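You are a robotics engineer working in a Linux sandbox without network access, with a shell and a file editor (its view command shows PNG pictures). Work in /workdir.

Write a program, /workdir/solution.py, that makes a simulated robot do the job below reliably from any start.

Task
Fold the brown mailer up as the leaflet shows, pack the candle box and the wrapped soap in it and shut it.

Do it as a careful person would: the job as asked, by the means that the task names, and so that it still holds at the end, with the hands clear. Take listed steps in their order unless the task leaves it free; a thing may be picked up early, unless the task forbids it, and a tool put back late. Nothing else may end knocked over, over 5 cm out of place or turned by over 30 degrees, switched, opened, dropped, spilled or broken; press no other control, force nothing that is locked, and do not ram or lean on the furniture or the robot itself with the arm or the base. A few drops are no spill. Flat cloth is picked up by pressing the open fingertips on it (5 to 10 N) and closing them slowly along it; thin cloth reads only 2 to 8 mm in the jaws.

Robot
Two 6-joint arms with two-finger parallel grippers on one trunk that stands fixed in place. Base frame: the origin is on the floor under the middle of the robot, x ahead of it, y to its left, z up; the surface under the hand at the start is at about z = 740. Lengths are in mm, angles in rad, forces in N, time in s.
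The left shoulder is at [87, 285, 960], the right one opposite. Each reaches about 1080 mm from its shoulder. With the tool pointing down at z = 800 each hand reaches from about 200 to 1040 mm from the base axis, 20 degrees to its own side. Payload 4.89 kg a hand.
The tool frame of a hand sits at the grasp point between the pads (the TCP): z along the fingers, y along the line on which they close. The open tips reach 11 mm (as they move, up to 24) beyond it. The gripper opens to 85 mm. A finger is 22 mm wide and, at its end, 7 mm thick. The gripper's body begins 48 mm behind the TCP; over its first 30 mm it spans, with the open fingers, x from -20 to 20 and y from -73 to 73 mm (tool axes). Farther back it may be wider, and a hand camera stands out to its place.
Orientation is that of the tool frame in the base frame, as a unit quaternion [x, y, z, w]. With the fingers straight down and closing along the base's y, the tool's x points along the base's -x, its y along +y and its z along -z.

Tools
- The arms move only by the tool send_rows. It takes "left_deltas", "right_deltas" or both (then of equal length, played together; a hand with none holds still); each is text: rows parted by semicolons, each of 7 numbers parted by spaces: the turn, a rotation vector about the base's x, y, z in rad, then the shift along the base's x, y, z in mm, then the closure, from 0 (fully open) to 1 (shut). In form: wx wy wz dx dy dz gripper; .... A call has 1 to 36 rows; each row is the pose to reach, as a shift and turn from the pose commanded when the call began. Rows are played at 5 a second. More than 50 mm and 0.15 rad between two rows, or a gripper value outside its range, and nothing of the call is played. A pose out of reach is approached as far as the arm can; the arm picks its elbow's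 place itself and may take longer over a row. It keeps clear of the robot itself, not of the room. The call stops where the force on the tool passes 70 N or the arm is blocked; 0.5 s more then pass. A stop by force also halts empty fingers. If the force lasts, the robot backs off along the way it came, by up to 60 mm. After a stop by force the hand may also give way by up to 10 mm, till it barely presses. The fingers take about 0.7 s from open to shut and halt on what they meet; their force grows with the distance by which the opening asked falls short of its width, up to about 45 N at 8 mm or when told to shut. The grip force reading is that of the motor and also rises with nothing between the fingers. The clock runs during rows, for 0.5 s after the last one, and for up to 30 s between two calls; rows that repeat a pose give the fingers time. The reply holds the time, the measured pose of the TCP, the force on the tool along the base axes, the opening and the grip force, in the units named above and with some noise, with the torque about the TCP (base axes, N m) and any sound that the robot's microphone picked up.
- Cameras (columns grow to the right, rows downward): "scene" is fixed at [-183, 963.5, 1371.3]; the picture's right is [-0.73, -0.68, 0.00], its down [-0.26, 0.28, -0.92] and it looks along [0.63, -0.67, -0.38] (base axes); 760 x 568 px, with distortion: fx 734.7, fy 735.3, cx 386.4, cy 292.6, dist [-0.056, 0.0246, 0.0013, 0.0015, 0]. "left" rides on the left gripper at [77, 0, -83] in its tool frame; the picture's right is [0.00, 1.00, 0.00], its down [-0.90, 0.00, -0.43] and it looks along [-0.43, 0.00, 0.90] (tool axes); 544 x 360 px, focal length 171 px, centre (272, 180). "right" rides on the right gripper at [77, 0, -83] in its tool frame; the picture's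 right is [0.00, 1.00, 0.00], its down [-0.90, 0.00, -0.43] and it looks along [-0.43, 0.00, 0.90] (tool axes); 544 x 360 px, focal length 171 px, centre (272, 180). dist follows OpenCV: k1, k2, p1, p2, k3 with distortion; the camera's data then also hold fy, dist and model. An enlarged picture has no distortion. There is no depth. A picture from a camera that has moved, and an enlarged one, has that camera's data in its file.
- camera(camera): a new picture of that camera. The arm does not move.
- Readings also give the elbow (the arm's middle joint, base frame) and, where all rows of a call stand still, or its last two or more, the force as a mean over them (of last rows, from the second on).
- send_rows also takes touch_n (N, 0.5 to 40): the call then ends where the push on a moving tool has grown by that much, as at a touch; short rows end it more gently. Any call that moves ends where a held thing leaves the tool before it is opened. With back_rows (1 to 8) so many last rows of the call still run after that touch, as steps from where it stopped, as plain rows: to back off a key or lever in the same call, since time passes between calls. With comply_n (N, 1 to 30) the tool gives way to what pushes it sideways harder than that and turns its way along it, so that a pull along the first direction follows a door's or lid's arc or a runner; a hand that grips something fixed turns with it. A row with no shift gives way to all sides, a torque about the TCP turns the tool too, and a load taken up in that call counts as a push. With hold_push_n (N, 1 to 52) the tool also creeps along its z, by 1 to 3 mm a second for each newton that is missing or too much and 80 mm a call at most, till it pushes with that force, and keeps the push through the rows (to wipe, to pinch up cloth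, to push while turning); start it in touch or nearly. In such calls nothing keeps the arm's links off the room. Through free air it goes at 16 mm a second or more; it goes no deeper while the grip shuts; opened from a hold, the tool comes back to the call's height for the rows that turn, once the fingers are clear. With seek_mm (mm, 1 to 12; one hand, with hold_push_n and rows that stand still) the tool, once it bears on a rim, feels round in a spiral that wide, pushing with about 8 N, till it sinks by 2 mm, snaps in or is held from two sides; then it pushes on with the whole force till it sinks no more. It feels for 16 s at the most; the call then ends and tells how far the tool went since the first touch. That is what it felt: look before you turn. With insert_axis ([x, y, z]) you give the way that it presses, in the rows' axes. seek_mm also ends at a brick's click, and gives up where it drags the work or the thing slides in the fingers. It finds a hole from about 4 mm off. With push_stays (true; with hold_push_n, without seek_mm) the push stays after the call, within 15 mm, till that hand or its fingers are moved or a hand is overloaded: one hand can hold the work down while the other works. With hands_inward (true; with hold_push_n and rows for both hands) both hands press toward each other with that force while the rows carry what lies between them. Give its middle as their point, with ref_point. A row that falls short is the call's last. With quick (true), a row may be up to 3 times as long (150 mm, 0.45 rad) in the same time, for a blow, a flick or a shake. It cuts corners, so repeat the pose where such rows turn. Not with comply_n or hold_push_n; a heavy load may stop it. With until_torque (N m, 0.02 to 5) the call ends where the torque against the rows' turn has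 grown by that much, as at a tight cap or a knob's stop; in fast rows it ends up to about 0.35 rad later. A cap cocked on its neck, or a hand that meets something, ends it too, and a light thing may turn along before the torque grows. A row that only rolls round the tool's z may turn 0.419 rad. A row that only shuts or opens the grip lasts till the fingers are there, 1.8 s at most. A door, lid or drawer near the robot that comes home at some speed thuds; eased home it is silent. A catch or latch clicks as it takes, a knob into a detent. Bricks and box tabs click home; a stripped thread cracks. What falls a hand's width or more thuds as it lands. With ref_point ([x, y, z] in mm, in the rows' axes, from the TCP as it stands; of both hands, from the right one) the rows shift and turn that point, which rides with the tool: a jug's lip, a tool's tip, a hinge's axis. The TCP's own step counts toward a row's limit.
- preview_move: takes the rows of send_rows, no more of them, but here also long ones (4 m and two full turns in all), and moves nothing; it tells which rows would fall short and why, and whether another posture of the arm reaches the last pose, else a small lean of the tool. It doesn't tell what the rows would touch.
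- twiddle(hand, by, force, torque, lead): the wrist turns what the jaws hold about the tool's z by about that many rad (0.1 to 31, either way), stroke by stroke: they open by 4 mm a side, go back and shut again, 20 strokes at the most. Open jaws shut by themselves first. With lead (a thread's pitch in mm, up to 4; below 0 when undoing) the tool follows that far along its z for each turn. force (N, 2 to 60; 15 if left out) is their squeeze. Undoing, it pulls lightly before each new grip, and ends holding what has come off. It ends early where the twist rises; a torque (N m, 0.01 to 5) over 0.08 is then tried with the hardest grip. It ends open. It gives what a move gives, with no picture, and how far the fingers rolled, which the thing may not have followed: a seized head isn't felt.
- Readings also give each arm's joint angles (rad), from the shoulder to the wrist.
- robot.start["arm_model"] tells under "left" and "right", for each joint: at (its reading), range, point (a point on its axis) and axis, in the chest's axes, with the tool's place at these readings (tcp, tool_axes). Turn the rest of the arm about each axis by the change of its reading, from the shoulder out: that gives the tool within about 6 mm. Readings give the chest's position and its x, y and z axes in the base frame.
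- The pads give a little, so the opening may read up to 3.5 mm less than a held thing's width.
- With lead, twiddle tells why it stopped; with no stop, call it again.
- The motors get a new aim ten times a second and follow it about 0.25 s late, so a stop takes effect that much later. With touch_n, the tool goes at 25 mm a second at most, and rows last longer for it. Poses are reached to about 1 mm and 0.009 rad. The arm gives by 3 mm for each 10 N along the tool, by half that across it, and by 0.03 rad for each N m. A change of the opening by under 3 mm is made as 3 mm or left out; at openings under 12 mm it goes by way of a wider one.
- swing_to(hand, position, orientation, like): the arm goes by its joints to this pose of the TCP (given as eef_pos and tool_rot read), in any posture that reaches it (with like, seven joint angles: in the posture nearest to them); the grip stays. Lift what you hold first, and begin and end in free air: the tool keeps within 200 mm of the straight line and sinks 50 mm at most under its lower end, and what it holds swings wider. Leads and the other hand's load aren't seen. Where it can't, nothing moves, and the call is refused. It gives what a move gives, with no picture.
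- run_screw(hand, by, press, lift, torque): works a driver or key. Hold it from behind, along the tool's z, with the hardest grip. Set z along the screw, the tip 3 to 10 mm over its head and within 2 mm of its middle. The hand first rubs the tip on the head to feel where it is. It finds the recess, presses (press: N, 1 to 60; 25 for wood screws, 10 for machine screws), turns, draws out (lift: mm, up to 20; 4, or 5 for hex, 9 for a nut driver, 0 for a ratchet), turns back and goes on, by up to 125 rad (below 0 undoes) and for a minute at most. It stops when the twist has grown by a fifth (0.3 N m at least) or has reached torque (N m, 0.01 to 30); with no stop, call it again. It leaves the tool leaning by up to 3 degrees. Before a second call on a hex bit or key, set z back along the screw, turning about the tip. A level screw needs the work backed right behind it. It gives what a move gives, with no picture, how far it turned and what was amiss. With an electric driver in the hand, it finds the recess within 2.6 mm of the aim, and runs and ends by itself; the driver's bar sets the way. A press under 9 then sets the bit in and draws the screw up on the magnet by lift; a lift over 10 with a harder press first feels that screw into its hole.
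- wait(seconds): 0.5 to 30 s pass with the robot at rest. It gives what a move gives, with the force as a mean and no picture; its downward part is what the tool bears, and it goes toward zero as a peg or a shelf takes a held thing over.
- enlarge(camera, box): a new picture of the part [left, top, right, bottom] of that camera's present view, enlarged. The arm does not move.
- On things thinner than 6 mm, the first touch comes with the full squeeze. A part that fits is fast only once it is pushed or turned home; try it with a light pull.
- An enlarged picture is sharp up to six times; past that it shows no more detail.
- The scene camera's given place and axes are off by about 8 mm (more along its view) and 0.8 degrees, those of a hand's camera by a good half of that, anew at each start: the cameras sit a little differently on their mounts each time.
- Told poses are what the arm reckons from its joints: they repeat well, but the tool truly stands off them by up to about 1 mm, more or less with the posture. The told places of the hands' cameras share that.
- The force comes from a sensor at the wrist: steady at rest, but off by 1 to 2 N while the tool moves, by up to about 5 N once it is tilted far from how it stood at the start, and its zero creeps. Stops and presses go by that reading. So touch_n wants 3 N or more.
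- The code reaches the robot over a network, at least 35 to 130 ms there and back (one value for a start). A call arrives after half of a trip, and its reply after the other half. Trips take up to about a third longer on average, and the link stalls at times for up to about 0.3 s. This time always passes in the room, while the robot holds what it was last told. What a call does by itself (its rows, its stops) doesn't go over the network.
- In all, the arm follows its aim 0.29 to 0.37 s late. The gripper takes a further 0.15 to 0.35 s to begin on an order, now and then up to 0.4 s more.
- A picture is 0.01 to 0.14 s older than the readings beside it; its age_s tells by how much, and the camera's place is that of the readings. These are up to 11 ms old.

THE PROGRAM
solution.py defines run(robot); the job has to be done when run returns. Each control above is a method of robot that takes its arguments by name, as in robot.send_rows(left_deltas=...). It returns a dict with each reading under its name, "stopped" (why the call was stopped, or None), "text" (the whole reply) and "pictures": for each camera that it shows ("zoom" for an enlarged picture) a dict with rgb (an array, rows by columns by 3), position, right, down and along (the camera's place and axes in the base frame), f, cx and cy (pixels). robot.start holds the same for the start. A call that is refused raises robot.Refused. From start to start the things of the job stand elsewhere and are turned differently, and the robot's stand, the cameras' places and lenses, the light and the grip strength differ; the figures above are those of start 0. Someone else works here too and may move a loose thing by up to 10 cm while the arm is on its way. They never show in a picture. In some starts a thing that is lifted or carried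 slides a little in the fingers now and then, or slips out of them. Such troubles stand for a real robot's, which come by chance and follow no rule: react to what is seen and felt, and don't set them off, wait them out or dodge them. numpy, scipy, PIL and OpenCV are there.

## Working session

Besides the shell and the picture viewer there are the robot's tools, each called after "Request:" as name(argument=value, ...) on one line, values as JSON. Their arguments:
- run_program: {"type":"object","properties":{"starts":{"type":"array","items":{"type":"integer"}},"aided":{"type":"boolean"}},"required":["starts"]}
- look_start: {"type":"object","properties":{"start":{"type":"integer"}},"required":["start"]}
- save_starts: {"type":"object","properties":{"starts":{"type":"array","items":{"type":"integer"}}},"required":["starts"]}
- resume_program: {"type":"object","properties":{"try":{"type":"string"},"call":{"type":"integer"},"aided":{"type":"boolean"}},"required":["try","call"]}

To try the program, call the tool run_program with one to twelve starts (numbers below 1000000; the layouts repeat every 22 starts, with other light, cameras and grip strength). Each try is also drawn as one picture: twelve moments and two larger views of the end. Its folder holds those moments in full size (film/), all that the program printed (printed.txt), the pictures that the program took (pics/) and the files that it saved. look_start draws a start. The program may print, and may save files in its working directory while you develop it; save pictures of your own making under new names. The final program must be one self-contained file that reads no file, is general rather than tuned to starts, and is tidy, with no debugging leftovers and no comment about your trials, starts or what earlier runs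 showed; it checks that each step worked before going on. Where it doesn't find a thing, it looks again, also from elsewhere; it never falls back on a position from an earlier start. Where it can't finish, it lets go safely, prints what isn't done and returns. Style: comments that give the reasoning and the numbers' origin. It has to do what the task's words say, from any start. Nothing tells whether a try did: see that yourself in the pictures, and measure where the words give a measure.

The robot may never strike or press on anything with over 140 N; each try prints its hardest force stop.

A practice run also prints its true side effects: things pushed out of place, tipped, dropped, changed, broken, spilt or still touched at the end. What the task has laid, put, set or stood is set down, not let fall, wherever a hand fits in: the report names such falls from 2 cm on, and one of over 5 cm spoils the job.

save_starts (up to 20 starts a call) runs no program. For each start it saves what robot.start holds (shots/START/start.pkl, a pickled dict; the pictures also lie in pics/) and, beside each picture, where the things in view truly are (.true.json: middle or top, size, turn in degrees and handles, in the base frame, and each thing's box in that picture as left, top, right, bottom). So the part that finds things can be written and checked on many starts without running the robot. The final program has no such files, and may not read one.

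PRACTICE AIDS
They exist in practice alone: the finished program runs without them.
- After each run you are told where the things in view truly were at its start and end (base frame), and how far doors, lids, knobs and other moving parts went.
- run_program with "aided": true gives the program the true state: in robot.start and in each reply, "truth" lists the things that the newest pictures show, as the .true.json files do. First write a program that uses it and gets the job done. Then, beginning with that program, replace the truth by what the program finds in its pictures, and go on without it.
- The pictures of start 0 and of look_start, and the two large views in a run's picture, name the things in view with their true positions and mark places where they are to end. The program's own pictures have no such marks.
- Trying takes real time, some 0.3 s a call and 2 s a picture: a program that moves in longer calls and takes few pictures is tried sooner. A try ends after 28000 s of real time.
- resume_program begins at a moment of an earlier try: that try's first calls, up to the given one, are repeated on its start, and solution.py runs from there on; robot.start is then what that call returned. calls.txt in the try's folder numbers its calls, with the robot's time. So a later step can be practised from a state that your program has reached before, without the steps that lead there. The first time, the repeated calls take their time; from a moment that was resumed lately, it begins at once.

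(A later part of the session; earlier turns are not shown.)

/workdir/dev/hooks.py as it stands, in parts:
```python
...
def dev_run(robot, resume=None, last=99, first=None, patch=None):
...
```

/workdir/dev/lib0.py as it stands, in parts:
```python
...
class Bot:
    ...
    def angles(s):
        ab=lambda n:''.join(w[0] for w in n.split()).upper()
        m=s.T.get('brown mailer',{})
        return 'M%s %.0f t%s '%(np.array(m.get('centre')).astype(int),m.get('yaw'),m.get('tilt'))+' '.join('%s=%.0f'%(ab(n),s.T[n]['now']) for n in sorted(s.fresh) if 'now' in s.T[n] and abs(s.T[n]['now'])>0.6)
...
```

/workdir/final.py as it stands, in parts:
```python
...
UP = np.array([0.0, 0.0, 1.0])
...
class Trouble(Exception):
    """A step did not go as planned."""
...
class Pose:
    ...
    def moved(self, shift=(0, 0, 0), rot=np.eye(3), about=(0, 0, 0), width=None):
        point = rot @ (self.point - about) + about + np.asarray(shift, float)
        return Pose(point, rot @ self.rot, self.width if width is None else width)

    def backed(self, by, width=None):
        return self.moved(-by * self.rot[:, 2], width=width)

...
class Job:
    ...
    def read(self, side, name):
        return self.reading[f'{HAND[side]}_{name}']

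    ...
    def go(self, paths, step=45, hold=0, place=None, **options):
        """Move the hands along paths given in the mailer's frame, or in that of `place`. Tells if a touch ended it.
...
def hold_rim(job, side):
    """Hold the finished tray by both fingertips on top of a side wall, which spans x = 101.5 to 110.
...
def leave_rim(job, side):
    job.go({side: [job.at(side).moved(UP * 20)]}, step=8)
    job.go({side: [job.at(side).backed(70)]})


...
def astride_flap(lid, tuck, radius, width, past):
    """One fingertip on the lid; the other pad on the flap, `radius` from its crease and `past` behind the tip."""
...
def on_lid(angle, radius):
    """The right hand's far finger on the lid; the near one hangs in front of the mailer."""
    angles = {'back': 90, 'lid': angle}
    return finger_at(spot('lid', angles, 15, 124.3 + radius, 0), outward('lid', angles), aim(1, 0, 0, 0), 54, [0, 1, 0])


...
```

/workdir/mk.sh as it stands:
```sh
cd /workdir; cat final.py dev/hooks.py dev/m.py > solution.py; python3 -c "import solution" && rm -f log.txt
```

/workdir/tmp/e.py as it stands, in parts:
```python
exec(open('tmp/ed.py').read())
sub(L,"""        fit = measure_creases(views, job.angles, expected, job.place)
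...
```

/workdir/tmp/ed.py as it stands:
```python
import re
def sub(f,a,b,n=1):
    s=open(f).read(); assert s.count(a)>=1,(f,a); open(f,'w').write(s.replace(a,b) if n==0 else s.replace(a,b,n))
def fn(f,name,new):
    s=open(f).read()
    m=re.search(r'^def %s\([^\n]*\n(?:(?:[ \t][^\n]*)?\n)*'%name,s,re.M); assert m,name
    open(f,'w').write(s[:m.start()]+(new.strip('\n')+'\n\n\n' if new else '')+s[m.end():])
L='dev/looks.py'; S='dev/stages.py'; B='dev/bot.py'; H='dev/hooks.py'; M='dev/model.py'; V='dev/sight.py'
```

```bash
cd /workdir; d=$(ls -d runs/* | sort | tail -1); grep -v 'leave_rim\|run:' $d/log.txt | cut -c1-150
```

```text
TEST 17 111.5 -18
  bear_down:2 #2 l[-111 -18 64] F[-1 -6 33] w61 g13 (1) d[0 0 0] 
      left [-19.5, 110.3, 63.6] [-6.1, 0.5, 33.2]
      left [-19.5, 110.3, 63.6] [-5.8, 0.5, 32.9]
      >> stopped in row 3 (left hand): the held thing left the tool; the commanded pose is now the measured one
TEST 17 113 -18
  bear_down:2 #9 l[-113 -16 63] F[-1 -2 32] w62 g13 (1) d[0 0 0] 
      left [-17.8, 112.3, 62.5] [-2.6, 0.7, 31.5]
      left [-17.8, 112.3, 62.5] [-2.6, 0.7, 31.8]
      >> stopped in row 3 (left hand): the held thing left the tool; the commanded pose is now the measured one
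TEST 17 114.5 -18
  bear_down:2 #16 l[-114 -17 63] F[-1 -3 32] w62 g12 (1) d[0 0 0] 
      left [-19.2, 113.2, 63.0] [-2.9, 0.6, 31.7]
      left [-19.2, 113.2, 63.0] [-3.0, 0.9, 31.5]
      >> stopped in row 3 (left hand): the held thing left the tool; the commanded pose is now the measured one
TEST 17 116 -18
  bear_down:2 #23 l[-115 -17 62] F[-1 -5 33] w62 g12 (0) d[0 0 0] 
      left [-19.3, 115.0, 62.5] [-4.6, 0.4, 32.5]
      left [-19.3, 115.0, 62.5] [-4.4, 0.5, 32.6]
      >> stopped in row 3 (left hand): the held thing left the tool; the commanded pose is now the measured one
TEST 17 110 -18
  bear_down:2 #30 l[-110 -17 64] F[-3 -3 32] w62 g12 (0) d[0 0 0] 
      left [-19.3, 109.9, 64.3] [-3.5, 3.0, 32.0]
      left [-19.3, 109.9, 64.3] [-3.4, 2.8, 32.1]
      >> stopped in row 3 (left hand): the held thing left the tool; the commanded pose is now the measured one
TEST 12 111.5 -18
  bear_down:2 #37 l[-111 -17 64] F[-1 -5 32] w62 g13 (0) d[0 0 0] 
      left [-19.2, 110.8, 64.0] [-5.1, 0.9, 31.5]
      left [-19.1, 110.8, 64.0] [-5.0, 0.8, 31.5]
      >> stopped in row 3 (left hand): the held thing left the tool; the commanded pose is now the measured one
TEST 12 114.5 -18
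  bear_down:2 #44 l[-114 -18 63] F[-1 -5 32] w62 g13 (1) d[0 0 0] 
      left [-19.5, 113.6, 63.4] [-5.0, 0.8, 31.7]
      left [-19.5, 113.6, 63.4] [-5.0, 0.5, 31.8]
      >> stopped in row 3 (left hand): the held thing left the tool; the commanded pose is now the measured one
TEST 12 117 -18
  bear_down:2 #51 l[-117 -17 63] F[-2 -2 30] w61 g11 (0) d[0 0 0] 
      left [-19.5, 116.5, 62.5] [-2.7, 2.1, 30.6]
      left [-19.5, 116.5, 62.5] [-2.5, 2.1, 30.6]
      >> stopped in row 3 (left hand): the held thing left the tool; the commanded pose is now the measured one
```

```bash
cd /workdir; python3 - <<'EOF'
exec(open('tmp/ed.py').read())
fn('final.py','shut','''
def guide_lid(job, path, step, hold=1):
    """The creased lid and flap take 8 N at most; about twice that means that they have caught on something."""
    job.go({1: path}, step=step, hold=hold)
    if np.linalg.norm(job.read(1, 'ft_force')) > 15:
        raise Trouble('the lid has jammed')


def shut(job):
    """Curl the flap under the lid, steer it in behind the front wall and press the lid home.

    The front pad hooks the flap's end (54 from its crease), since a push on its face would only swing the lid back.
    A hook 10 deep slides off onto the face once the flap is past square; from 19 on it would stick. At 122 degrees
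    the end passes inside the front wall, which it reaches with the lid at 64.
    """
    hold_rim(job, -1)
    lid, tuck = job.angles['lid'], job.angles['tuck']
    if lid < 64:
        low = min(lid + 10, 55)
        curl = ((lid, tuck, 62, 85, 10), (lid, tuck, 54, 85, 10), (low, 100, 54, 85, 7),
                (low, 112, 46, 70, 0), (low, 122, 33, 54, 0))
        enter = ((62, 122, 32, 54, 0), (67, 117, 31, 54, 0), (72, 111, 27, 54, 0), (76, 106, 22, 54, 0))
        start = astride_flap(*curl[0])
        job.go({1: [start.moved((120, -30, 70)), start.moved((0, -10, 50)), start.backed(15)]})
        guide_lid(job, [astride_flap(*k) for a, b in zip(curl, curl[1:]) for k in np.linspace(a, b, 4, False)]
                  + [astride_flap(*curl[-1])], 6)
        guide_lid(job, [astride_flap(*k) for k in np.linspace(curl[-1], enter[0], 4)], 6)
        guide_lid(job, [astride_flap(*k) for k in enter[1:]], 5)
    else:
        job.go({1: [on_lid(lid, 85).moved(UP * 80)]})
    guide_lid(job, [on_lid(77, 85), on_lid(84, 103)], 5)
    # By position, since nothing under the lid stops it when it is level. It ends 2 degrees behind the finger.
    job.go({1: [on_lid(92, 103)]}, step=2, hold=3)
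    job.go({1: [on_lid(92, 103).moved(UP * 70)]}, step=10)
    leave_rim(job, -1)
''')
sub('final.py','def guide_lid(job, path, step, hold=1):','def guide_lid(job, path, step):')
sub('final.py','job.go({1: path}, step=step, hold=hold)','job.go({1: path}, step=step, hold=1)')
EOF
cat > dev/m.py <<'EOF'


def run(robot):
    dev_run(robot, resume=('064_start*', 13))
EOF
sh mk.sh; grep -H 'STEP 1[34]' runs/06[124]_*/log.txt
```

```text
runs/061_start13/log.txt:STEP 13 crease the tuck flap from call 239 t=653
runs/061_start13/log.txt:STEP 14 shut the lid from call 255 t=691
runs/061_start14/log.txt:STEP 13 crease the tuck flap from call 282 t=724
runs/061_start14/log.txt:STEP 14 shut the lid from call 298 t=762
runs/061_start15/log.txt:STEP 13 crease the tuck flap from call 248 t=644
runs/061_start15/log.txt:STEP 14 shut the lid from call 264 t=681
runs/061_start17/log.txt:STEP 13 crease the tuck flap from call 259 t=692
runs/061_start17/log.txt:STEP 14 shut the lid from call 275 t=730
runs/061_start19/log.txt:STEP 13 crease the tuck flap from call 240 t=627
runs/061_start19/log.txt:STEP 14 shut the lid from call 256 t=663
runs/062_start12/log.txt:STEP 13 crease the tuck flap from call 250 t=645
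runs/062_start12/log.txt:STEP 14 shut the lid from call 266 t=683
runs/062_start16/log.txt:STEP 13 crease the tuck flap from call 246 t=686
runs/062_start16/log.txt:STEP 14 shut the lid from call 262 t=725
runs/062_start18/log.txt:STEP 13 crease the tuck flap from call 266 t=717
runs/062_start18/log.txt:STEP 14 shut the lid from call 282 t=757
runs/062_start20/log.txt:STEP 13 crease the tuck flap from call 256 t=715
runs/062_start20/log.txt:STEP 14 shut the lid from call 272 t=755
runs/062_start21/log.txt:STEP 13 crease the tuck flap from call 240 t=631
runs/062_start21/log.txt:STEP 14 shut the lid from call 256 t=670
runs/062_start7/log.txt:STEP 13 crease the tuck flap from call 248 t=662
runs/062_start7/log.txt:STEP 14 shut the lid from call 264 t=701
runs/064_start2202/log.txt:STEP 13 shut the lid from call 262 t=703
runs/064_start2206/log.txt:STEP 13 shut the lid from call 272 t=718
runs/064_start2210/log.txt:STEP 13 shut the lid from call 272 t=733
```

Request:
resume_program(try="064_start2210", call=272, aided=true)

```text
start 2210: the program ran to its end; ended at 771 s after 16 calls; force stops 0; side effects: none; picture: runs/074_start2210/film.png
truly, at the start (base frame, mm): brown mailer middle [646.0, 32.0, 741.0], turned -72.0 degrees; candle box middle [645.0, 362.0, 749.0], turned -120.0 degrees; brown mailer inside top [650.0, 33.0, 743.0], turned -72.0 degrees; wrapped soap middle [587.0, -336.0, 750.0], turned -48.0 degrees; brown mailer right front ear middle [601.0, -123.0, 741.0], turned to -0.0 degrees (shut 90.0, open 0.0); brown mailer right inner wall middle [712.0, -167.0, 741.0], turned to 0.0 degrees (shut 90.0, open 0.0); brown mailer left inner wall middle [580.0, 230.0, 741.0], turned to 0.0 degrees (shut 90.0, open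 0.0); brown mailer right wall top middle [701.0, -134.0, 741.0], turned to 0.0 degrees (shut 90.0, open 0.0); brown mailer left wall top middle [591.0, 198.0, 741.0], turned to 0.0 degrees (shut 90.0, open 0.0); brown mailer right outer wall middle [690.0, -101.0, 741.0], turned to 0.0 degrees (shut 90.0, open 0.0); brown mailer left back ear middle [691.0, 186.0, 741.0], turned to 0.0 degrees (shut 90.0, open 0.0); brown mailer left outer wall middle [602.0, 165.0, 741.0], turned to 0.0 degrees (shut 90.0, open 0.0); brown mailer left lid wing middle [784.0, 204.0, 741.0], turned to 0.0 degrees (shut 90.0, open 0.0); brown mailer front wall middle [558.0, 2.0, 741.0], turned to 0.0 degrees (shut 90.0, open 0.0); brown mailer left front ear middle [517.0, 129.0, 741.0], turned to -0.0 degrees (shut 90.0, open 0.0); brown mailer right back ear middle [775.0, -65.0, 741.0], turned to 0.0 degrees (shut 90.0, open 0.0)
truly, at the end (base frame, mm): brown mailer right wall top middle [673.0, -107.0, 804.0], turned to 93.5 degrees (shut 90.0, open 0.0); brown mailer left wall top middle [675.0, 103.0, 804.0], turned to 93.9 degrees (shut 90.0, open 0.0); brown mailer right outer wall middle [673.0, -111.0, 773.0], turned to 89.6 degrees (shut 90.0, open 0.0); brown mailer left outer wall middle [675.0, 106.0, 773.0], turned to 89.6 degrees (shut 90.0, open 0.0); brown mailer right lid wing middle [673.0, -98.0, 780.0], turned to 93.0 degrees (shut 90.0, open 0.0); brown mailer right inner wall middle [673.0, -104.0, 773.0], turned to 85.8 degrees (shut 90.0, open 0.0); brown mailer left lid wing middle [675.0, 94.0, 780.0], turned to 91.0 degrees (shut 90.0, open 0.0); brown mailer left inner wall middle [675.0, 99.0, 773.0], turned to 85.5 degrees (shut 90.0, open 0.0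); brown mailer lid middle [674.0, -2.0, 803.0], turned to 89.8 degrees (shut 90.0, open 0.0); brown mailer tuck flap middle [615.0, -2.0, 774.0], turned to 89.8 degrees (shut 90.0, open 0.0); brown mailer front wall middle [612.0, -2.0, 773.0], turned to 89.2 degrees (shut 90.0, open 0.0); brown mailer back wall middle [735.0, -3.0, 773.0], turned to 91.2 degrees (shut 90.0, open 0.0); stamp tin lid middle [965.0, -550.0, 778.0], turned -90.0 degrees
truly, parts that move: brown mailer right front ear turns from 90 (shut) to 0 (open) degrees: -0 at the start, -0 to -0 on the way, -0 at the end; brown mailer right inner wall turns from 90 (shut) to 0 (open) degrees: 0 at the start, 0 to 85.8 on the way, 85.8 at the end; brown mailer left inner wall turns from 90 (shut) to 0 (open) degrees: 0 at the start, 0 to 85.5 on the way, 85.5 at the end; brown mailer right wall top turns from 90 (shut) to 0 (open) degrees: 0 at the start, 0 to 93.5 on the way, 93.5 at the end; brown mailer left wall top turns from 90 (shut) to 0 (open) degrees: 0 at the start, 0 to 93.9 on the way, 93.9 at the end; brown mailer right outer wall turns from 90 (shut) to 0 (open) degrees: 0 at the start, 0 to 89.6 on the way, 89.6 at the end; brown mailer left back ear turns from 90 (shut) to 0 (open) degrees: 0 at the start, 0 to 0 on the way, 0 at the end; brown mailer left outer wall turns from 90 (shut) to 0 (open) degrees: 0 at the start, 0 to 90.1 on the way, 89.6 at the end
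```

Request:
resume_program(try="064_start2202", call=262, aided=true)

```text
start 2202: the program ran to its end; ended at 742 s after 16 calls; force stops 0; side effects: none; picture: runs/075_start2202/film.png
truly, at the start (base frame, mm): brown mailer middle [634.0, -88.0, 741.0], turned -100.0 degrees; candle box middle [610.0, 306.0, 749.0], turned 125.0 degrees; brown mailer inside top [638.0, -89.0, 743.0], turned -100.0 degrees; wrapped soap middle [623.0, -494.0, 750.0], turned 11.0 degrees; brown mailer right inner wall middle [597.0, -294.0, 741.0], turned to 0.0 degrees (shut 90.0, open 0.0); brown mailer right wall top middle [603.0, -260.0, 741.0], turned to 0.0 degrees (shut 90.0, open 0.0); brown mailer right front ear middle [520.0, -202.0, 741.0], turned to -0.0 degrees (shut 90.0, open 0.0); brown mailer right outer wall middle [609.0, -226.0, 741.0], turned to 0.0 degrees (shut 90.0, open 0.0); brown mailer left front ear middle [567.0, 59.0, 741.0], turned to -0.0 degrees (shut 90.0, open 0.0); brown mailer left wall top middle [665.0, 84.0, 741.0], turned to 0.0 degrees (shut 90.0, open 0.0); brown mailer left inner wall middle [671.0, 118.0, 741.0], turned to 0.0 degrees (shut 90.0, open 0.0); brown mailer left outer wall middle [658.0, 50.0, 741.0], turned to 0.0 degrees (shut 90.0, open 0.0); brown mailer right back ear middle [701.0, -234.0, 741.0], turned to 0.0 degrees (shut 90.0, open 0.0); brown mailer front wall middle [542.0, -72.0, 741.0], turned to 0.0 degrees (shut 90.0, open 0.0); brown mailer left back ear middle [747.0, 26.0, 741.0], turned to 0.0 degrees (shut 90.0, open 0.0); brown mailer right lid wing middle [795.0, -239.0, 741.0], turned to 0.0 degrees (shut 90.0, open 0.0)
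truly, at the end (base frame, mm): brown mailer right wall top middle [620.0, -109.0, 804.0], turned to 93.5 degrees (shut 90.0, open 0.0); brown mailer left wall top middle [626.0, 101.0, 804.0], turned to 93.8 degrees (shut 90.0, open 0.0); brown mailer right outer wall middle [619.0, -113.0, 773.0], turned to 89.6 degrees (shut 90.0, open 0.0); brown mailer left outer wall middle [626.0, 104.0, 773.0], turned to 89.6 degrees (shut 90.0, open 0.0); brown mailer right lid wing middle [620.0, -100.0, 779.0], turned to 93.1 degrees (shut 90.0, open 0.0); brown mailer right inner wall middle [620.0, -105.0, 773.0], turned to 85.8 degrees (shut 90.0, open 0.0); brown mailer left inner wall middle [626.0, 97.0, 773.0], turned to 85.6 degrees (shut 90.0, open 0.0); brown mailer left lid wing middle [626.0, 91.0, 779.0], turned to 93.8 degrees (shut 90.0, open 0.0); brown mailer lid middle [623.0, -4.0, 802.0], turned to 90.7 degrees (shut 90.0, open 0.0); brown mailer front wall middle [561.0, -2.0, 773.0], turned to 89.2 degrees (shut 90.0, open 0.0); brown mailer tuck flap middle [564.0, -2.0, 772.0], turned to 88.9 degrees (shut 90.0, open 0.0); brown mailer back wall middle [684.0, -6.0, 773.0], turned to 91.2 degrees (shut 90.0, open 0.0)
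truly, parts that move: brown mailer right inner wall turns from 90 (shut) to 0 (open) degrees: 0 at the start, 0 to 109.2 on the way, 85.8 at the end; brown mailer right wall top turns from 90 (shut) to 0 (open) degrees: 0 at the start, -0.3 to 97.6 on the way, 93.5 at the end; brown mailer right front ear turns from 90 (shut) to 0 (open) degrees: -0 at the start, -9.4 to 161.1 on the way, 89.5 at the end; brown mailer right outer wall turns from 90 (shut) to 0 (open) degrees: 0 at the start, 0 to 90.4 on the way, 89.6 at the end; brown mailer left front ear turns from 90 (shut) to 0 (open) degrees: -0 at the start, -9.4 to 161.5 on the way, 89.5 at the end; brown mailer left wall top turns from 90 (shut) to 0 (open) degrees: 0 at the start, -0.3 to 99.1 on the way, 93.8 at the end; brown mailer left inner wall turns from 90 (shut) to 0 (open) degrees: 0 at the start, 0 to 108.3 on the way, 85.6 at the end; brown mailer left outer wall turns from 90 (shut) to 0 (open) degrees: 0 at the start, 0 to 90.4 on the way, 89.6 at the end
```

```bash
cd /workdir; for d in $(ls -d runs/* | sort | tail -2); do echo $d; cat $d/log.txt | cut -c1-150; done
```

```text
runs/074_start2210
RESUME ('064_start2210', 13)
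STEP 13 shut the lid from call 272 t=733
  hold_rim:7 #273 l[-113 -18 70] F[-0 -0 2] w60 g0 (0) d[1 -2 0] Lt=94 Lw=91 Lo=90 Li=86 L=26 F=90 B=90 T=40 Rw=93 Rt=94 Ri=86 Ro=90
  bear_down:2 #274 l[-111 -16 63] F[-0 -4 32] w62 g11 (0) d[2 -1 0] 
  shut:15 #275 r[15 -5 183] F[-1 1 -1] w85 g0 (32) d[2 -1 0] 
  guide_lid:2 #276 r[15 5 124] F[-1 4 0] w55 g6 (32) d[2 -1 0] T=120 L=28
  guide_lid:2 #277 r[15 -17 93] F[1 -2 7] w55 g4 (32) d[2 -1 0] L=55
  guide_lid:2 #278 r[15 -27 79] F[-0 5 4] w56 g7 (32) d[2 -2 0] T=111 L=69
      >> stopped in row 3 (right hand): the held thing left the tool; the commanded pose is now the measured one
  guide_lid:2 #280 r[15 -68 77] F[-0 1 2] w54 g1 (32) d[2 -2 0] T=97 L=82
  shut:24 #281 r[15 -68 63] F[-1 1 4] w54 g1 (32) d[2 -2 0] T=90 L=90
  shut:25 #282 r[15 -69 132] F[-0 1 0] w53 g0 (32) d[2 -2 0] 
      >> stopped in row 3 (left hand): the held thing left the tool; the commanded pose is now the measured one
  leave_rim:1 #284 l[-111 -16 83] F[-0 -1 0] w60 g0 (0) d[2 -2 0] 
  leave_rim:2 #285 l[-133 -16 149] F[0 -1 1] w60 g0 (1) d[2 -2 0] 
  look:7 #286 r[290 -30 209] F[-1 1 -0] w85 g0 | l[-290 -30 210] F[1 -0 1] w85 g0 d[2 -2 0] 
  LOOK look 675.1 -1.7 -90.7 err 1.1 0.3 -0.7 L=90/90 T=90/90 Rw=93/93 Lw=88/91 Lo=91/90 Lt=101/94 Li=88/86 Ro=94/90 Rt=86/94 Ri=85/86 Lbe=90 Lfe=90 R
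runs/075_start2202
RESUME ('064_start2202', 13)
STEP 13 shut the lid from call 262 t=704
  hold_rim:7 #263 l[-113 -17 70] F[-1 -1 1] w62 g0 (-1) d[0 -0 1] Lt=94 Lw=94 Lo=90 Li=86 Lfe=90 Lbe=90 L=26 F=90 B=90 T=38 Rw=93 Rt=94
  bear_down:2 #264 l[-111 -17 63] F[-3 -5 31] w62 g11 (-1) d[1 -0 -0] 
  shut:15 #265 r[16 -6 183] F[0 0 -1] w85 g0 (31) d[1 -0 -0] 
  guide_lid:2 #266 r[16 5 123] F[-1 3 -2] w56 g6 (33) d[1 -0 -0] T=121 L=29
  guide_lid:2 #267 r[16 -15 93] F[-1 2 3] w56 g5 (32) d[1 -0 -0] L=55
  guide_lid:2 #268 r[16 -26 79] F[-1 5 3] w56 g8 (32) d[1 -0 -0] T=110 L=69 Rfe=90
      >> stopped in row 4 (right hand): the held thing left the tool; the commanded pose is now the measured one
  guide_lid:2 #270 r[14 -67 77] F[-0 1 1] w55 g0 (32) d[1 -0 -0] T=97 L=82
  shut:24 #271 r[15 -68 62] F[-0 -1 0] w54 g0 (32) d[1 -0 -0] T=89 L=91
  shut:25 #272 r[15 -69 133] F[-0 -1 -1] w55 g0 (32) d[1 -0 -0] 
      >> stopped in row 3 (left hand): the held thing left the tool; the commanded pose is now the measured one
  leave_rim:1 #274 l[-111 -17 83] F[-1 -0 1] w60 g0 (-1) d[1 -0 -0] 
  leave_rim:2 #275 l[-133 -17 150] F[-0 -1 1] w60 g0 (-1) d[1 -0 -0] 
  look:7 #276 r[289 -30 210] F[-0 -1 -0] w85 g0 | l[-290 -30 210] F[-0 -0 1] w85 g0 d[1 -0 -0] Ro=90 Ri=86 Rbe=90
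  LOOK look 623.4 -3.9 -92.1 err 0.4 0.1 -0.1 L=90/91 T=90/89 Rw=92/93 Lw=92/94 Lo=91/90 Lt=102/94 Li=85/86 Ro=91/90 Rt=102/94 Ri=85/86 Lbe=90/90 Lfe=
```

```bash
cd /workdir; cp final.py solution.py; cp final.py old/final_076.py; awk 'length>120' final.py; python3 -m pyflakes final.py 2>/dev/null; python3 -c "import solution"
```

```text
(no output)
```

Request:
run_program(starts=[2211,2212,2213,2214,2215,2216,2217,2218,2219,2220,2221])

```text
start 2211: the program ran to its end; ended at 748 s after 290 calls; force stops 0; side effects: none; picture: runs/076_start2211/film.png
truly, at the start (base frame, mm): brown mailer middle [695.0, -66.0, 741.0], turned -111.0 degrees; candle box middle [629.0, 284.0, 749.0], turned 164.0 degrees; brown mailer inside top [699.0, -67.0, 743.0], turned -111.0 degrees; wrapped soap middle [600.0, -354.0, 750.0], turned 57.0 degrees; brown mailer left front ear middle [658.0, 91.0, 741.0], turned to -0.0 degrees (shut 90.0, open 0.0); brown mailer left inner wall middle [771.0, 129.0, 741.0], turned to 0.0 degrees (shut 90.0, open 0.0); brown mailer left wall top middle [759.0, 97.0, 741.0], turned to 0.0 degrees (shut 90.0, open 0.0); brown mailer left outer wall middle [746.0, 65.0, 741.0], turned to 0.0 degrees (shut 90.0, open 0.0); brown mailer right inner wall middle [620.0, -261.0, 741.0], turned to 0.0 degrees (shut 90.0, open 0.0); brown mailer right wall top middle [632.0, -229.0, 741.0], turned to 0.0 degrees (shut 90.0, open 0.0); brown mailer right outer wall middle [645.0, -196.0, 741.0], turned to 0.0 degrees (shut 90.0, open 0.0); brown mailer right front ear middle [562.0, -156.0, 741.0], turned to -0.0 degrees (shut 90.0, open 0.0); brown mailer right back ear middle [733.0, -222.0, 741.0], turned to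 0.0 degrees (shut 90.0, open 0.0); brown mailer left back ear middle [829.0, 24.0, 741.0], turned to 0.0 degrees (shut 90.0, open 0.0); brown mailer front wall middle [609.0, -32.0, 741.0], turned to 0.0 degrees (shut 90.0, open 0.0); brown mailer right lid wing middle [825.0, -245.0, 741.0], turned to 0.0 degrees (shut 90.0, open 0.0)
truly, at the end (base frame, mm): brown mailer right wall top middle [679.0, -106.0, 804.0], turned to 93.6 degrees (shut 90.0, open 0.0); brown mailer left wall top middle [683.0, 104.0, 804.0], turned to 93.6 degrees (shut 90.0, open 0.0); brown mailer right outer wall middle [679.0, -110.0, 773.0], turned to 89.6 degrees (shut 90.0, open 0.0); brown mailer left outer wall middle [683.0, 107.0, 773.0], turned to 89.6 degrees (shut 90.0, open 0.0); brown mailer right lid wing middle [679.0, -97.0, 780.0], turned to 93.5 degrees (shut 90.0, open 0.0); brown mailer right inner wall middle [679.0, -103.0, 773.0], turned to 85.7 degrees (shut 90.0, open 0.0); brown mailer left lid wing middle [682.0, 96.0, 780.0], turned to 90.1 degrees (shut 90.0, open 0.0); brown mailer left inner wall middle [683.0, 100.0, 773.0], turned to 85.7 degrees (shut 90.0, open 0.0); brown mailer lid middle [681.0, -1.0, 803.0], turned to 90.1 degrees (shut 90.0, open 0.0); brown mailer tuck flap middle [622.0, 0.0, 774.0], turned to 89.5 degrees (shut 90.0, open 0.0); brown mailer front wall middle [619.0, 0.0, 773.0], turned to 89.2 degrees (shut 90.0, open 0.0); brown mailer back wall middle [742.0, -2.0, 773.0], turned to 91.2 degrees (shut 90.0, open 0.0)
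truly, parts that move: brown mailer left front ear turns from 90 (shut) to 0 (open) degrees: -0 at the start, -12.2 to 160.5 on the way, 89.5 at the end; brown mailer left inner wall turns from 90 (shut) to 0 (open) degrees: 0 at the start, 0 to 108.9 on the way, 85.7 at the end; brown mailer left wall top turns from 90 (shut) to 0 (open) degrees: 0 at the start, -0.3 to 98.5 on the way, 93.6 at the end; brown mailer left outer wall turns from 90 (shut) to 0 (open) degrees: 0 at the start, 0 to 90.4 on the way, 89.6 at the end; brown mailer right inner wall turns from 90 (shut) to 0 (open) degrees: 0 at the start, 0 to 119.9 on the way, 85.7 at the end; brown mailer right wall top turns from 90 (shut) to 0 (open) degrees: 0 at the start, -0.1 to 94.5 on the way, 93.6 at the end; brown mailer right outer wall turns from 90 (shut) to 0 (open) degrees: 0 at the start, 0 to 90.4 on the way, 89.6 at the end; brown mailer right front ear turns from 90 (shut) to 0 (open) degrees: -0 at the start, -12.2 to 161.6 on the way, 89.5 at the end
The mailer is folded, packed and shut.

start 2212: the program ran to its end; ended at 733 s after 278 calls; force stops 0; side effects: none; picture: runs/076_start2212/film.png
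truly, at the start (base frame, mm): brown mailer middle [718.0, -58.0, 741.0], turned -89.0 degrees; candle box middle [653.0, 309.0, 749.0], turned 6.0 degrees; brown mailer inside top [722.0, -58.0, 743.0], turned -89.0 degrees; wrapped soap middle [651.0, -369.0, 750.0], turned -175.0 degrees; brown mailer right inner wall middle [721.0, -267.0, 741.0], turned to 0.0 degrees (shut 90.0, open 0.0); brown mailer right front ear middle [628.0, -192.0, 741.0], turned to -0.0 degrees (shut 90.0, open 0.0); brown mailer right wall top middle [721.0, -233.0, 741.0], turned to 0.0 degrees (shut 90.0, open 0.0); brown mailer left front ear middle [625.0, 73.0, 741.0], turned to -0.0 degrees (shut 90.0, open 0.0); brown mailer right outer wall middle [720.0, -198.0, 741.0], turned to 0.0 degrees (shut 90.0, open 0.0); brown mailer left wall top middle [716.0, 117.0, 741.0], turned to 0.0 degrees (shut 90.0, open 0.0); brown mailer left inner wall middle [715.0, 151.0, 741.0], turned to 0.0 degrees (shut 90.0, open 0.0); brown mailer left outer wall middle [716.0, 82.0, 741.0], turned to 0.0 degrees (shut 90.0, open 0.0); brown mailer right back ear middle [812.0, -189.0, 741.0], turned to 0.0 degrees (shut 90.0, open 0.0); brown mailer front wall middle [625.0, -59.0, 741.0], turned to 0.0 degrees (shut 90.0, open 0.0); brown mailer left back ear middle [808.0, 75.0, 741.0], turned to 0.0 degrees (shut 90.0, open 0.0); brown mailer back wall middle [811.0, -57.0, 741.0], turned to -0.0 degrees (shut 90.0, open 0.0)
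truly, at the end (base frame, mm): brown mailer right wall top middle [684.0, -105.0, 804.0], turned to 93.9 degrees (shut 90.0, open 0.0); brown mailer left wall top middle [682.0, 105.0, 804.0], turned to 93.7 degrees (shut 90.0, open 0.0); brown mailer right outer wall middle [684.0, -109.0, 773.0], turned to 89.6 degrees (shut 90.0, open 0.0); brown mailer left outer wall middle [681.0, 108.0, 773.0], turned to 89.6 degrees (shut 90.0, open 0.0); brown mailer right lid wing middle [684.0, -97.0, 779.0], turned to 90.4 degrees (shut 90.0, open 0.0); brown mailer right inner wall middle [684.0, -102.0, 773.0], turned to 85.4 degrees (shut 90.0, open 0.0); brown mailer left lid wing middle [682.0, 97.0, 779.0], turned to 89.7 degrees (shut 90.0, open 0.0); brown mailer left inner wall middle [682.0, 101.0, 773.0], turned to 85.7 degrees (shut 90.0, open 0.0); brown mailer lid middle [683.0, 0.0, 802.0], turned to 90.8 degrees (shut 90.0, open 0.0); brown mailer front wall middle [621.0, -1.0, 773.0], turned to 89.2 degrees (shut 90.0, open 0.0)
truly, parts that move: brown mailer right inner wall turns from 90 (shut) to 0 (open) degrees: 0 at the start, 0 to 109.1 on the way, 85.4 at the end; brown mailer right front ear turns from 90 (shut) to 0 (open) degrees: -0 at the start, -12.6 to 161.2 on the way, 89.5 at the end; brown mailer right wall top turns from 90 (shut) to 0 (open) degrees: 0 at the start, 0 to 97.6 on the way, 93.9 at the end; brown mailer left front ear turns from 90 (shut) to 0 (open) degrees: -0 at the start, -12.6 to 161 on the way, 89.5 at the end; brown mailer right outer wall turns from 90 (shut) to 0 (open) degrees: 0 at the start, 0 to 90.4 on the way, 89.6 at the end; brown mailer left wall top turns from 90 (shut) to 0 (open) degrees: 0 at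 the start, -0.3 to 99.1 on the way, 93.7 at the end; brown mailer left inner wall turns from 90 (shut) to 0 (open) degrees: 0 at the start, 0 to 110.1 on the way, 85.7 at the end; brown mailer left outer wall turns from 90 (shut) to 0 (open) degrees: 0 at the start, 0 to 90.4 on the way, 89.6 at the end
The mailer is folded, packed and shut.

start 2213: the program ran to its end; ended at 836 s after 306 calls; force stops 0; side effects: none; picture: runs/076_start2213/film.png
truly, at the start (base frame, mm): brown mailer middle [646.0, -84.0, 741.0], turned -110.0 degrees; candle box middle [817.0, 97.0, 749.0], turned 101.0 degrees; brown mailer inside top [649.0, -85.0, 743.0], turned -110.0 degrees; wrapped soap middle [666.0, -493.0, 750.0], turned 69.0 degrees; brown mailer left front ear middle [604.0, 72.0, 741.0], turned to -0.0 degrees (shut 90.0, open 0.0); brown mailer right inner wall middle [575.0, -281.0, 741.0], turned to 0.0 degrees (shut 90.0, open 0.0); brown mailer right wall top middle [587.0, -248.0, 741.0], turned to 0.0 degrees (shut 90.0, open 0.0); brown mailer left wall top middle [705.0, 81.0, 741.0], turned to 0.0 degrees (shut 90.0, open 0.0); brown mailer left outer wall middle [693.0, 48.0, 741.0], turned to 0.0 degrees (shut 90.0, open 0.0); brown mailer left inner wall middle [716.0, 113.0, 741.0], turned to 0.0 degrees (shut 90.0, open 0.0); brown mailer front wall middle [558.0, -52.0, 741.0], turned to 0.0 degrees (shut 90.0, open 0.0); brown mailer right outer wall middle [598.0, -215.0, 741.0], turned to 0.0 degrees (shut 90.0, open 0.0); brown mailer right back ear middle [687.0, -239.0, 741.0], turned to 0.0 degrees (shut 90.0, open 0.0); brown mailer right front ear middle [515.0, -177.0, 741.0], turned to -0.0 degrees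 (shut 90.0, open 0.0); brown mailer right lid wing middle [780.0, -260.0, 741.0], turned to 0.0 degrees (shut 90.0, open 0.0); brown mailer left back ear middle [777.0, 10.0, 741.0], turned to 0.0 degrees (shut 90.0, open 0.0)
truly, at the end (base frame, mm): brown mailer right wall top middle [677.0, -105.0, 804.0], turned to 93.7 degrees (shut 90.0, open 0.0); brown mailer left wall top middle [677.0, 105.0, 804.0], turned to 93.7 degrees (shut 90.0, open 0.0); brown mailer right outer wall middle [677.0, -109.0, 773.0], turned to 89.6 degrees (shut 90.0, open 0.0); brown mailer left outer wall middle [677.0, 108.0, 773.0], turned to 89.6 degrees (shut 90.0, open 0.0); brown mailer right lid wing middle [677.0, -97.0, 779.0], turned to 90.6 degrees (shut 90.0, open 0.0); brown mailer right inner wall middle [677.0, -102.0, 773.0], turned to 85.7 degrees (shut 90.0, open 0.0); brown mailer left lid wing middle [677.0, 97.0, 779.0], turned to 90.0 degrees (shut 90.0, open 0.0); brown mailer left inner wall middle [677.0, 101.0, 773.0], turned to 85.6 degrees (shut 90.0, open 0.0); brown mailer lid middle [677.0, 0.0, 802.0], turned to 91.0 degrees (shut 90.0, open 0.0); brown mailer front wall middle [615.0, 0.0, 773.0], turned to 89.2 degrees (shut 90.0, open 0.0); brown mailer tuck flap middle [618.0, 0.0, 772.0], turned to 88.6 degrees (shut 90.0, open 0.0); brown mailer back wall middle [738.0, 0.0, 773.0], turned to 91.2 degrees (shut 90.0, open 0.0)
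truly, parts that move: brown mailer left front ear turns from 90 (shut) to 0 (open) degrees: -0 at the start, -11.9 to 160.8 on the way, 89.5 at the end; brown mailer right inner wall turns from 90 (shut) to 0 (open) degrees: 0 at the start, 0 to 109.7 on the way, 85.7 at the end; brown mailer right wall top turns from 90 (shut) to 0 (open) degrees: 0 at the start, -0.2 to 96.6 on the way, 93.7 at the end; brown mailer left wall top turns from 90 (shut) to 0 (open) degrees: 0 at the start, -0.3 to 99.2 on the way, 93.7 at the end; brown mailer left outer wall turns from 90 (shut) to 0 (open) degrees: 0 at the start, -0.1 to 90.4 on the way, 89.6 at the end; brown mailer left inner wall turns from 90 (shut) to 0 (open) degrees: 0 at the start, 0 to 108.8 on the way, 85.6 at the end; brown mailer front wall turns from 90 (shut) to 0 (open) degrees: 0 at the start, 0 to 143.5 on the way, 89.2 at the end; brown mailer right outer wall turns from 90 (shut) to 0 (open) degrees: 0 at the start, 0 to 90.4 on the way, 89.6 at the end
Trying to fold the back wall: the fold has not taken.
The mailer is folded, packed and shut.

start 2214: the program ran to its end; ended at 832 s after 320 calls; force stops 0; side effects: none; picture: runs/076_start2214/film.png
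truly, at the start (base frame, mm): brown mailer middle [703.0, -55.0, 741.0], turned -60.0 degrees; candle box middle [786.0, 345.0, 749.0], turned 49.0 degrees; brown mailer inside top [706.0, -53.0, 743.0], turned -60.0 degrees; wrapped soap middle [730.0, -339.0, 750.0], turned -148.0 degrees; brown mailer left inner wall middle [599.0, 127.0, 741.0], turned to 0.0 degrees (shut 90.0, open 0.0); brown mailer left wall top middle [616.0, 97.0, 741.0], turned to 0.0 degrees (shut 90.0, open 0.0); brown mailer right front ear middle [688.0, -215.0, 741.0], turned to -0.0 degrees (shut 90.0, open 0.0); brown mailer left outer wall middle [633.0, 67.0, 741.0], turned to 0.0 degrees (shut 90.0, open 0.0); brown mailer left back ear middle [717.0, 106.0, 741.0], turned to 0.0 degrees (shut 90.0, open 0.0); brown mailer left lid wing middle [804.0, 142.0, 741.0], turned to 0.0 degrees (shut 90.0, open 0.0); brown mailer left front ear middle [557.0, 15.0, 741.0], turned to -0.0 degrees (shut 90.0, open 0.0); brown mailer front wall middle [622.0, -100.0, 741.0], turned to 0.0 degrees (shut 90.0, open 0.0); brown mailer right wall top middle [789.0, -207.0, 741.0], turned to 0.0 degrees (shut 90.0, open 0.0); brown mailer right inner wall middle [806.0, -236.0, 741.0], turned to 0.0 degrees (shut 90.0, open 0.0); brown mailer right outer wall middle [772.0, -176.0, 741.0], turned to 0.0 degrees (shut 90.0, open 0.0); brown mailer back wall middle [784.0, -9.0, 741.0], turned to -0.0 degrees (shut 90.0, open 0.0)
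truly, at the end (base frame, mm): brown mailer right wall top middle [681.0, -105.0, 804.0], turned to 93.6 degrees (shut 90.0, open 0.0); brown mailer left wall top middle [682.0, 105.0, 804.0], turned to 93.6 degrees (shut 90.0, open 0.0); brown mailer right outer wall middle [681.0, -109.0, 773.0], turned to 89.6 degrees (shut 90.0, open 0.0); brown mailer left outer wall middle [682.0, 108.0, 773.0], turned to 89.6 degrees (shut 90.0, open 0.0); brown mailer right lid wing middle [681.0, -97.0, 779.0], turned to 90.3 degrees (shut 90.0, open 0.0); brown mailer right inner wall middle [681.0, -102.0, 773.0], turned to 85.7 degrees (shut 90.0, open 0.0); brown mailer left lid wing middle [682.0, 95.0, 779.0], turned to 93.5 degrees (shut 90.0, open 0.0); brown mailer left inner wall middle [682.0, 101.0, 773.0], turned to 85.7 degrees (shut 90.0, open 0.0); brown mailer lid middle [682.0, 0.0, 803.0], turned to 90.5 degrees (shut 90.0, open 0.0); brown mailer tuck flap middle [622.0, 0.0, 773.0], turned to 89.1 degrees (shut 90.0, open 0.0); brown mailer front wall middle [619.0, 0.0, 773.0], turned to 89.2 degrees (shut 90.0, open 0.0)
truly, parts that move: brown mailer left inner wall turns from 90 (shut) to 0 (open) degrees: 0 at the start, 0 to 107.9 on the way, 85.7 at the end; brown mailer left wall top turns from 90 (shut) to 0 (open) degrees: 0 at the start, -0.3 to 98.6 on the way, 93.6 at the end; brown mailer right front ear turns from 90 (shut) to 0 (open) degrees: -0 at the start, -11.9 to 159.3 on the way, 89.5 at the end; brown mailer left outer wall turns from 90 (shut) to 0 (open) degrees: 0 at the start, 0 to 90.4 on the way, 89.6 at the end; brown mailer left back ear turns from 90 (shut) to 0 (open) degrees: 0 at the start, -16.3 to 160.3 on the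 way, 89.6 at the end; brown mailer left lid wing turns from 90 (shut) to 0 (open) degrees: 0 at the start, -0.9 to 171.9 on the way, 93.5 at the end; brown mailer left front ear turns from 90 (shut) to 0 (open) degrees: -0 at the start, -11.9 to 160.7 on the way, 89.5 at the end; brown mailer front wall turns from 90 (shut) to 0 (open) degrees: 0 at the start, 0 to 143.4 on the way, 89.2 at the end
Trying to pack the candle box: the candle box has slipped out of the fingers.
Trying to pack the soap: the soap has slipped out of the fingers.
The mailer is folded, packed and shut.

start 2215: the program ran to its end; ended at 855 s after 307 calls; force stops 0; side effects: none; picture: runs/076_start2215/film.png
truly, at the start (base frame, mm): brown mailer middle [745.0, -248.0, 741.0], turned -27.0 degrees; candle box middle [757.0, 214.0, 749.0], turned -121.0 degrees; brown mailer inside top [747.0, -244.0, 743.0], turned -27.0 degrees; wrapped soap middle [653.0, -505.0, 750.0], turned -61.0 degrees; brown mailer front wall middle [703.0, -331.0, 741.0], turned to 0.0 degrees (shut 90.0, open 0.0); brown mailer left lid wing middle [720.0, -28.0, 741.0], turned to 0.0 degrees (shut 90.0, open 0.0); brown mailer left back ear middle [668.0, -106.0, 741.0], turned to 0.0 degrees (shut 90.0, open 0.0); brown mailer left inner wall middle [558.0, -154.0, 741.0], turned to 0.0 degrees (shut 90.0, open 0.0); brown mailer right front ear middle [822.0, -389.0, 741.0], turned to -0.0 degrees (shut 90.0, open 0.0); brown mailer left front ear middle [585.0, -270.0, 741.0], turned to -0.0 degrees (shut 90.0, open 0.0); brown mailer left wall top middle [589.0, -169.0, 741.0], turned to 0.0 degrees (shut 90.0, open 0.0); brown mailer left outer wall middle [620.0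, -185.0, 741.0], turned to 0.0 degrees (shut 90.0, open 0.0); brown mailer right outer wall middle [870.0, -310.0, 741.0], turned to 0.0 degrees (shut 90.0, open 0.0); brown mailer lid middle [827.0, -83.0, 741.0], turned to -0.0 degrees (shut 90.0, open 0.0); brown mailer right wall top middle [901.0, -326.0, 741.0], turned to 0.0 degrees (shut 90.0, open 0.0); brown mailer back wall middle [787.0, -164.0, 741.0], turned to -0.0 degrees (shut 90.0, open 0.0)
truly, at the end (base frame, mm): brown mailer right wall top middle [674.0, -106.0, 804.0], turned to 94.0 degrees (shut 90.0, open 0.0); brown mailer left wall top middle [677.0, 104.0, 804.0], turned to 93.7 degrees (shut 90.0, open 0.0); brown mailer right outer wall middle [674.0, -110.0, 773.0], turned to 89.6 degrees (shut 90.0, open 0.0); brown mailer left outer wall middle [677.0, 107.0, 773.0], turned to 89.6 degrees (shut 90.0, open 0.0); brown mailer right lid wing middle [674.0, -98.0, 780.0], turned to 90.2 degrees (shut 90.0, open 0.0); brown mailer right inner wall middle [674.0, -102.0, 773.0], turned to 85.3 degrees (shut 90.0, open 0.0); brown mailer left lid wing middle [677.0, 96.0, 780.0], turned to 90.6 degrees (shut 90.0, open 0.0); brown mailer left inner wall middle [677.0, 100.0, 773.0], turned to 85.7 degrees (shut 90.0, open 0.0); brown mailer lid middle [676.0, -1.0, 803.0], turned to 90.1 degrees (shut 90.0, open 0.0); brown mailer tuck flap middle [617.0, 0.0, 774.0], turned to 89.5 degrees (shut 90.0, open 0.0); brown mailer front wall middle [614.0, 0.0, 773.0], turned to 89.2 degrees (shut 90.0, open 0.0); brown mailer back wall middle [737.0, -2.0, 773.0], turned to 91.2 degrees (shut 90.0, open 0.0)
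truly, parts that move: brown mailer front wall turns from 90 (shut) to 0 (open) degrees: 0 at the start, 0 to 143.8 on the way, 89.2 at the end; brown mailer left lid wing turns from 90 (shut) to 0 (open) degrees: 0 at the start, -0.7 to 170.6 on the way, 90.6 at the end; brown mailer left back ear turns from 90 (shut) to 0 (open) degrees: 0 at the start, -17.6 to 161.4 on the way, 89.6 at the end; brown mailer left inner wall turns from 90 (shut) to 0 (open) degrees: 0 at the start, 0 to 109 on the way, 85.7 at the end; brown mailer right front ear turns from 90 (shut) to 0 (open) degrees: -0 at the start, -12.7 to 162.5 on the way, 89.5 at the end; brown mailer left front ear turns from 90 (shut) to 0 (open) degrees: -0 at the start, -12.7 to 161.2 on the way, 89.5 at the end; brown mailer left wall top turns from 90 (shut) to 0 (open) degrees: 0 at the start, -0.3 to 98.2 on the way, 93.7 at the end; brown mailer left outer wall turns from 90 (shut) to 0 (open) degrees: 0 at the start, 0 to 90.4 on the way, 89.6 at the end
Trying to pack the soap: the soap has slipped out of the fingers.
The mailer is folded, packed and shut.

start 2216: the program ran to its end; ended at 799 s after 295 calls; force stops 0; side effects: none; picture: runs/076_start2216/film.png
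truly, at the start (base frame, mm): brown mailer middle [842.0, 71.0, 741.0], turned 40.0 degrees; candle box middle [790.0, 405.0, 749.0], turned 13.0 degrees; brown mailer inside top [840.0, 74.0, 743.0], turned 40.0 degrees; wrapped soap middle [839.0, -248.0, 750.0], turned 5.0 degrees; brown mailer left inner wall middle [681.0, -63.0, 741.0], turned to 0.0 degrees (shut 90.0, open 0.0); brown mailer tuck flap middle [669.0, 280.0, 741.0], turned to -0.0 degrees (shut 90.0, open 0.0); brown mailer left lid wing middle [631.0, 137.0, 741.0], turned to 0.0 degrees (shut 90.0, open 0.0); brown mailer left wall top middle [707.0, -41.0, 741.0], turned to 0.0 degrees (shut 90.0, open 0.0); brown mailer lid middle [725.0, 213.0, 741.0], turned to -0.0 degrees (shut 90.0, open 0.0); brown mailer left front ear middle [799.0, -84.0, 741.0], turned to -0.0 degrees (shut 90.0, open 0.0); brown mailer left outer wall middle [734.0, -19.0, 741.0], turned to 0.0 degrees (shut 90.0, open 0.0); brown mailer left back ear middle [682.0, 57.0, 741.0], turned to 0.0 degrees (shut 90.0, open 0.0); brown mailer back wall middle [783.0, 142.0, 741.0], turned to -0.0 degrees (shut 90.0, open 0.0); brown mailer right lid wing middle [817.0, 290.0, 741.0], turned to 0.0 degrees (shut 90.0, open 0.0)
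truly, at the end (base frame, mm): brown mailer right wall top middle [696.0, -100.0, 804.0], turned to 93.5 degrees (shut 90.0, open 0.0); brown mailer left wall top middle [683.0, 110.0, 804.0], turned to 93.7 degrees (shut 90.0, open 0.0); brown mailer right outer wall middle [696.0, -103.0, 773.0], turned to 89.6 degrees (shut 90.0, open 0.0); brown mailer left outer wall middle [682.0, 113.0, 773.0], turned to 89.6 degrees (shut 90.0, open 0.0); brown mailer right inner wall middle [696.0, -96.0, 773.0], turned to 85.9 degrees (shut 90.0, open 0.0); brown mailer left lid wing middle [683.0, 101.0, 779.0], turned to 91.1 degrees (shut 90.0, open 0.0); brown mailer right lid wing middle [695.0, -90.0, 779.0], turned to 93.7 degrees (shut 90.0, open 0.0); brown mailer left inner wall middle [683.0, 106.0, 773.0], turned to 85.6 degrees (shut 90.0, open 0.0); brown mailer lid middle [689.0, 5.0, 802.0], turned to 90.9 degrees (shut 90.0, open 0.0); brown mailer front wall middle [627.0, 1.0, 773.0], turned to 89.2 degrees (shut 90.0, open 0.0); brown mailer tuck flap middle [630.0, 1.0, 772.0], turned to 88.8 degrees (shut 90.0, open 0.0)
truly, parts that move: brown mailer left inner wall turns from 90 (shut) to 0 (open) degrees: 0 at the start, 0 to 108.3 on the way, 85.6 at the end; brown mailer tuck flap turns from 90 (shut) to 0 (open) degrees: -0 at the start, -0 to 125.4 on the way, 88.8 at the end; brown mailer left lid wing turns from 90 (shut) to 0 (open) degrees: 0 at the start, -0.6 to 172 on the way, 91.1 at the end; brown mailer left wall top turns from 90 (shut) to 0 (open) degrees: 0 at the start, -0.3 to 98.9 on the way, 93.7 at the end; brown mailer lid turns from 90 (shut) to 0 (open) degrees: -0 at the start, -6.9 to 90.9 on the way, 90.9 at the end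; brown mailer left front ear turns from 90 (shut) to 0 (open) degrees: -0 at the start, -11.7 to 160.1 on the way, 89.5 at the end; brown mailer left outer wall turns from 90 (shut) to 0 (open) degrees: 0 at the start, 0 to 90.4 on the way, 89.6 at the end; brown mailer left back ear turns from 90 (shut) to 0 (open) degrees: 0 at the start, -17.6 to 163.3 on the way, 89.6 at the end
The mailer is folded, packed and shut.

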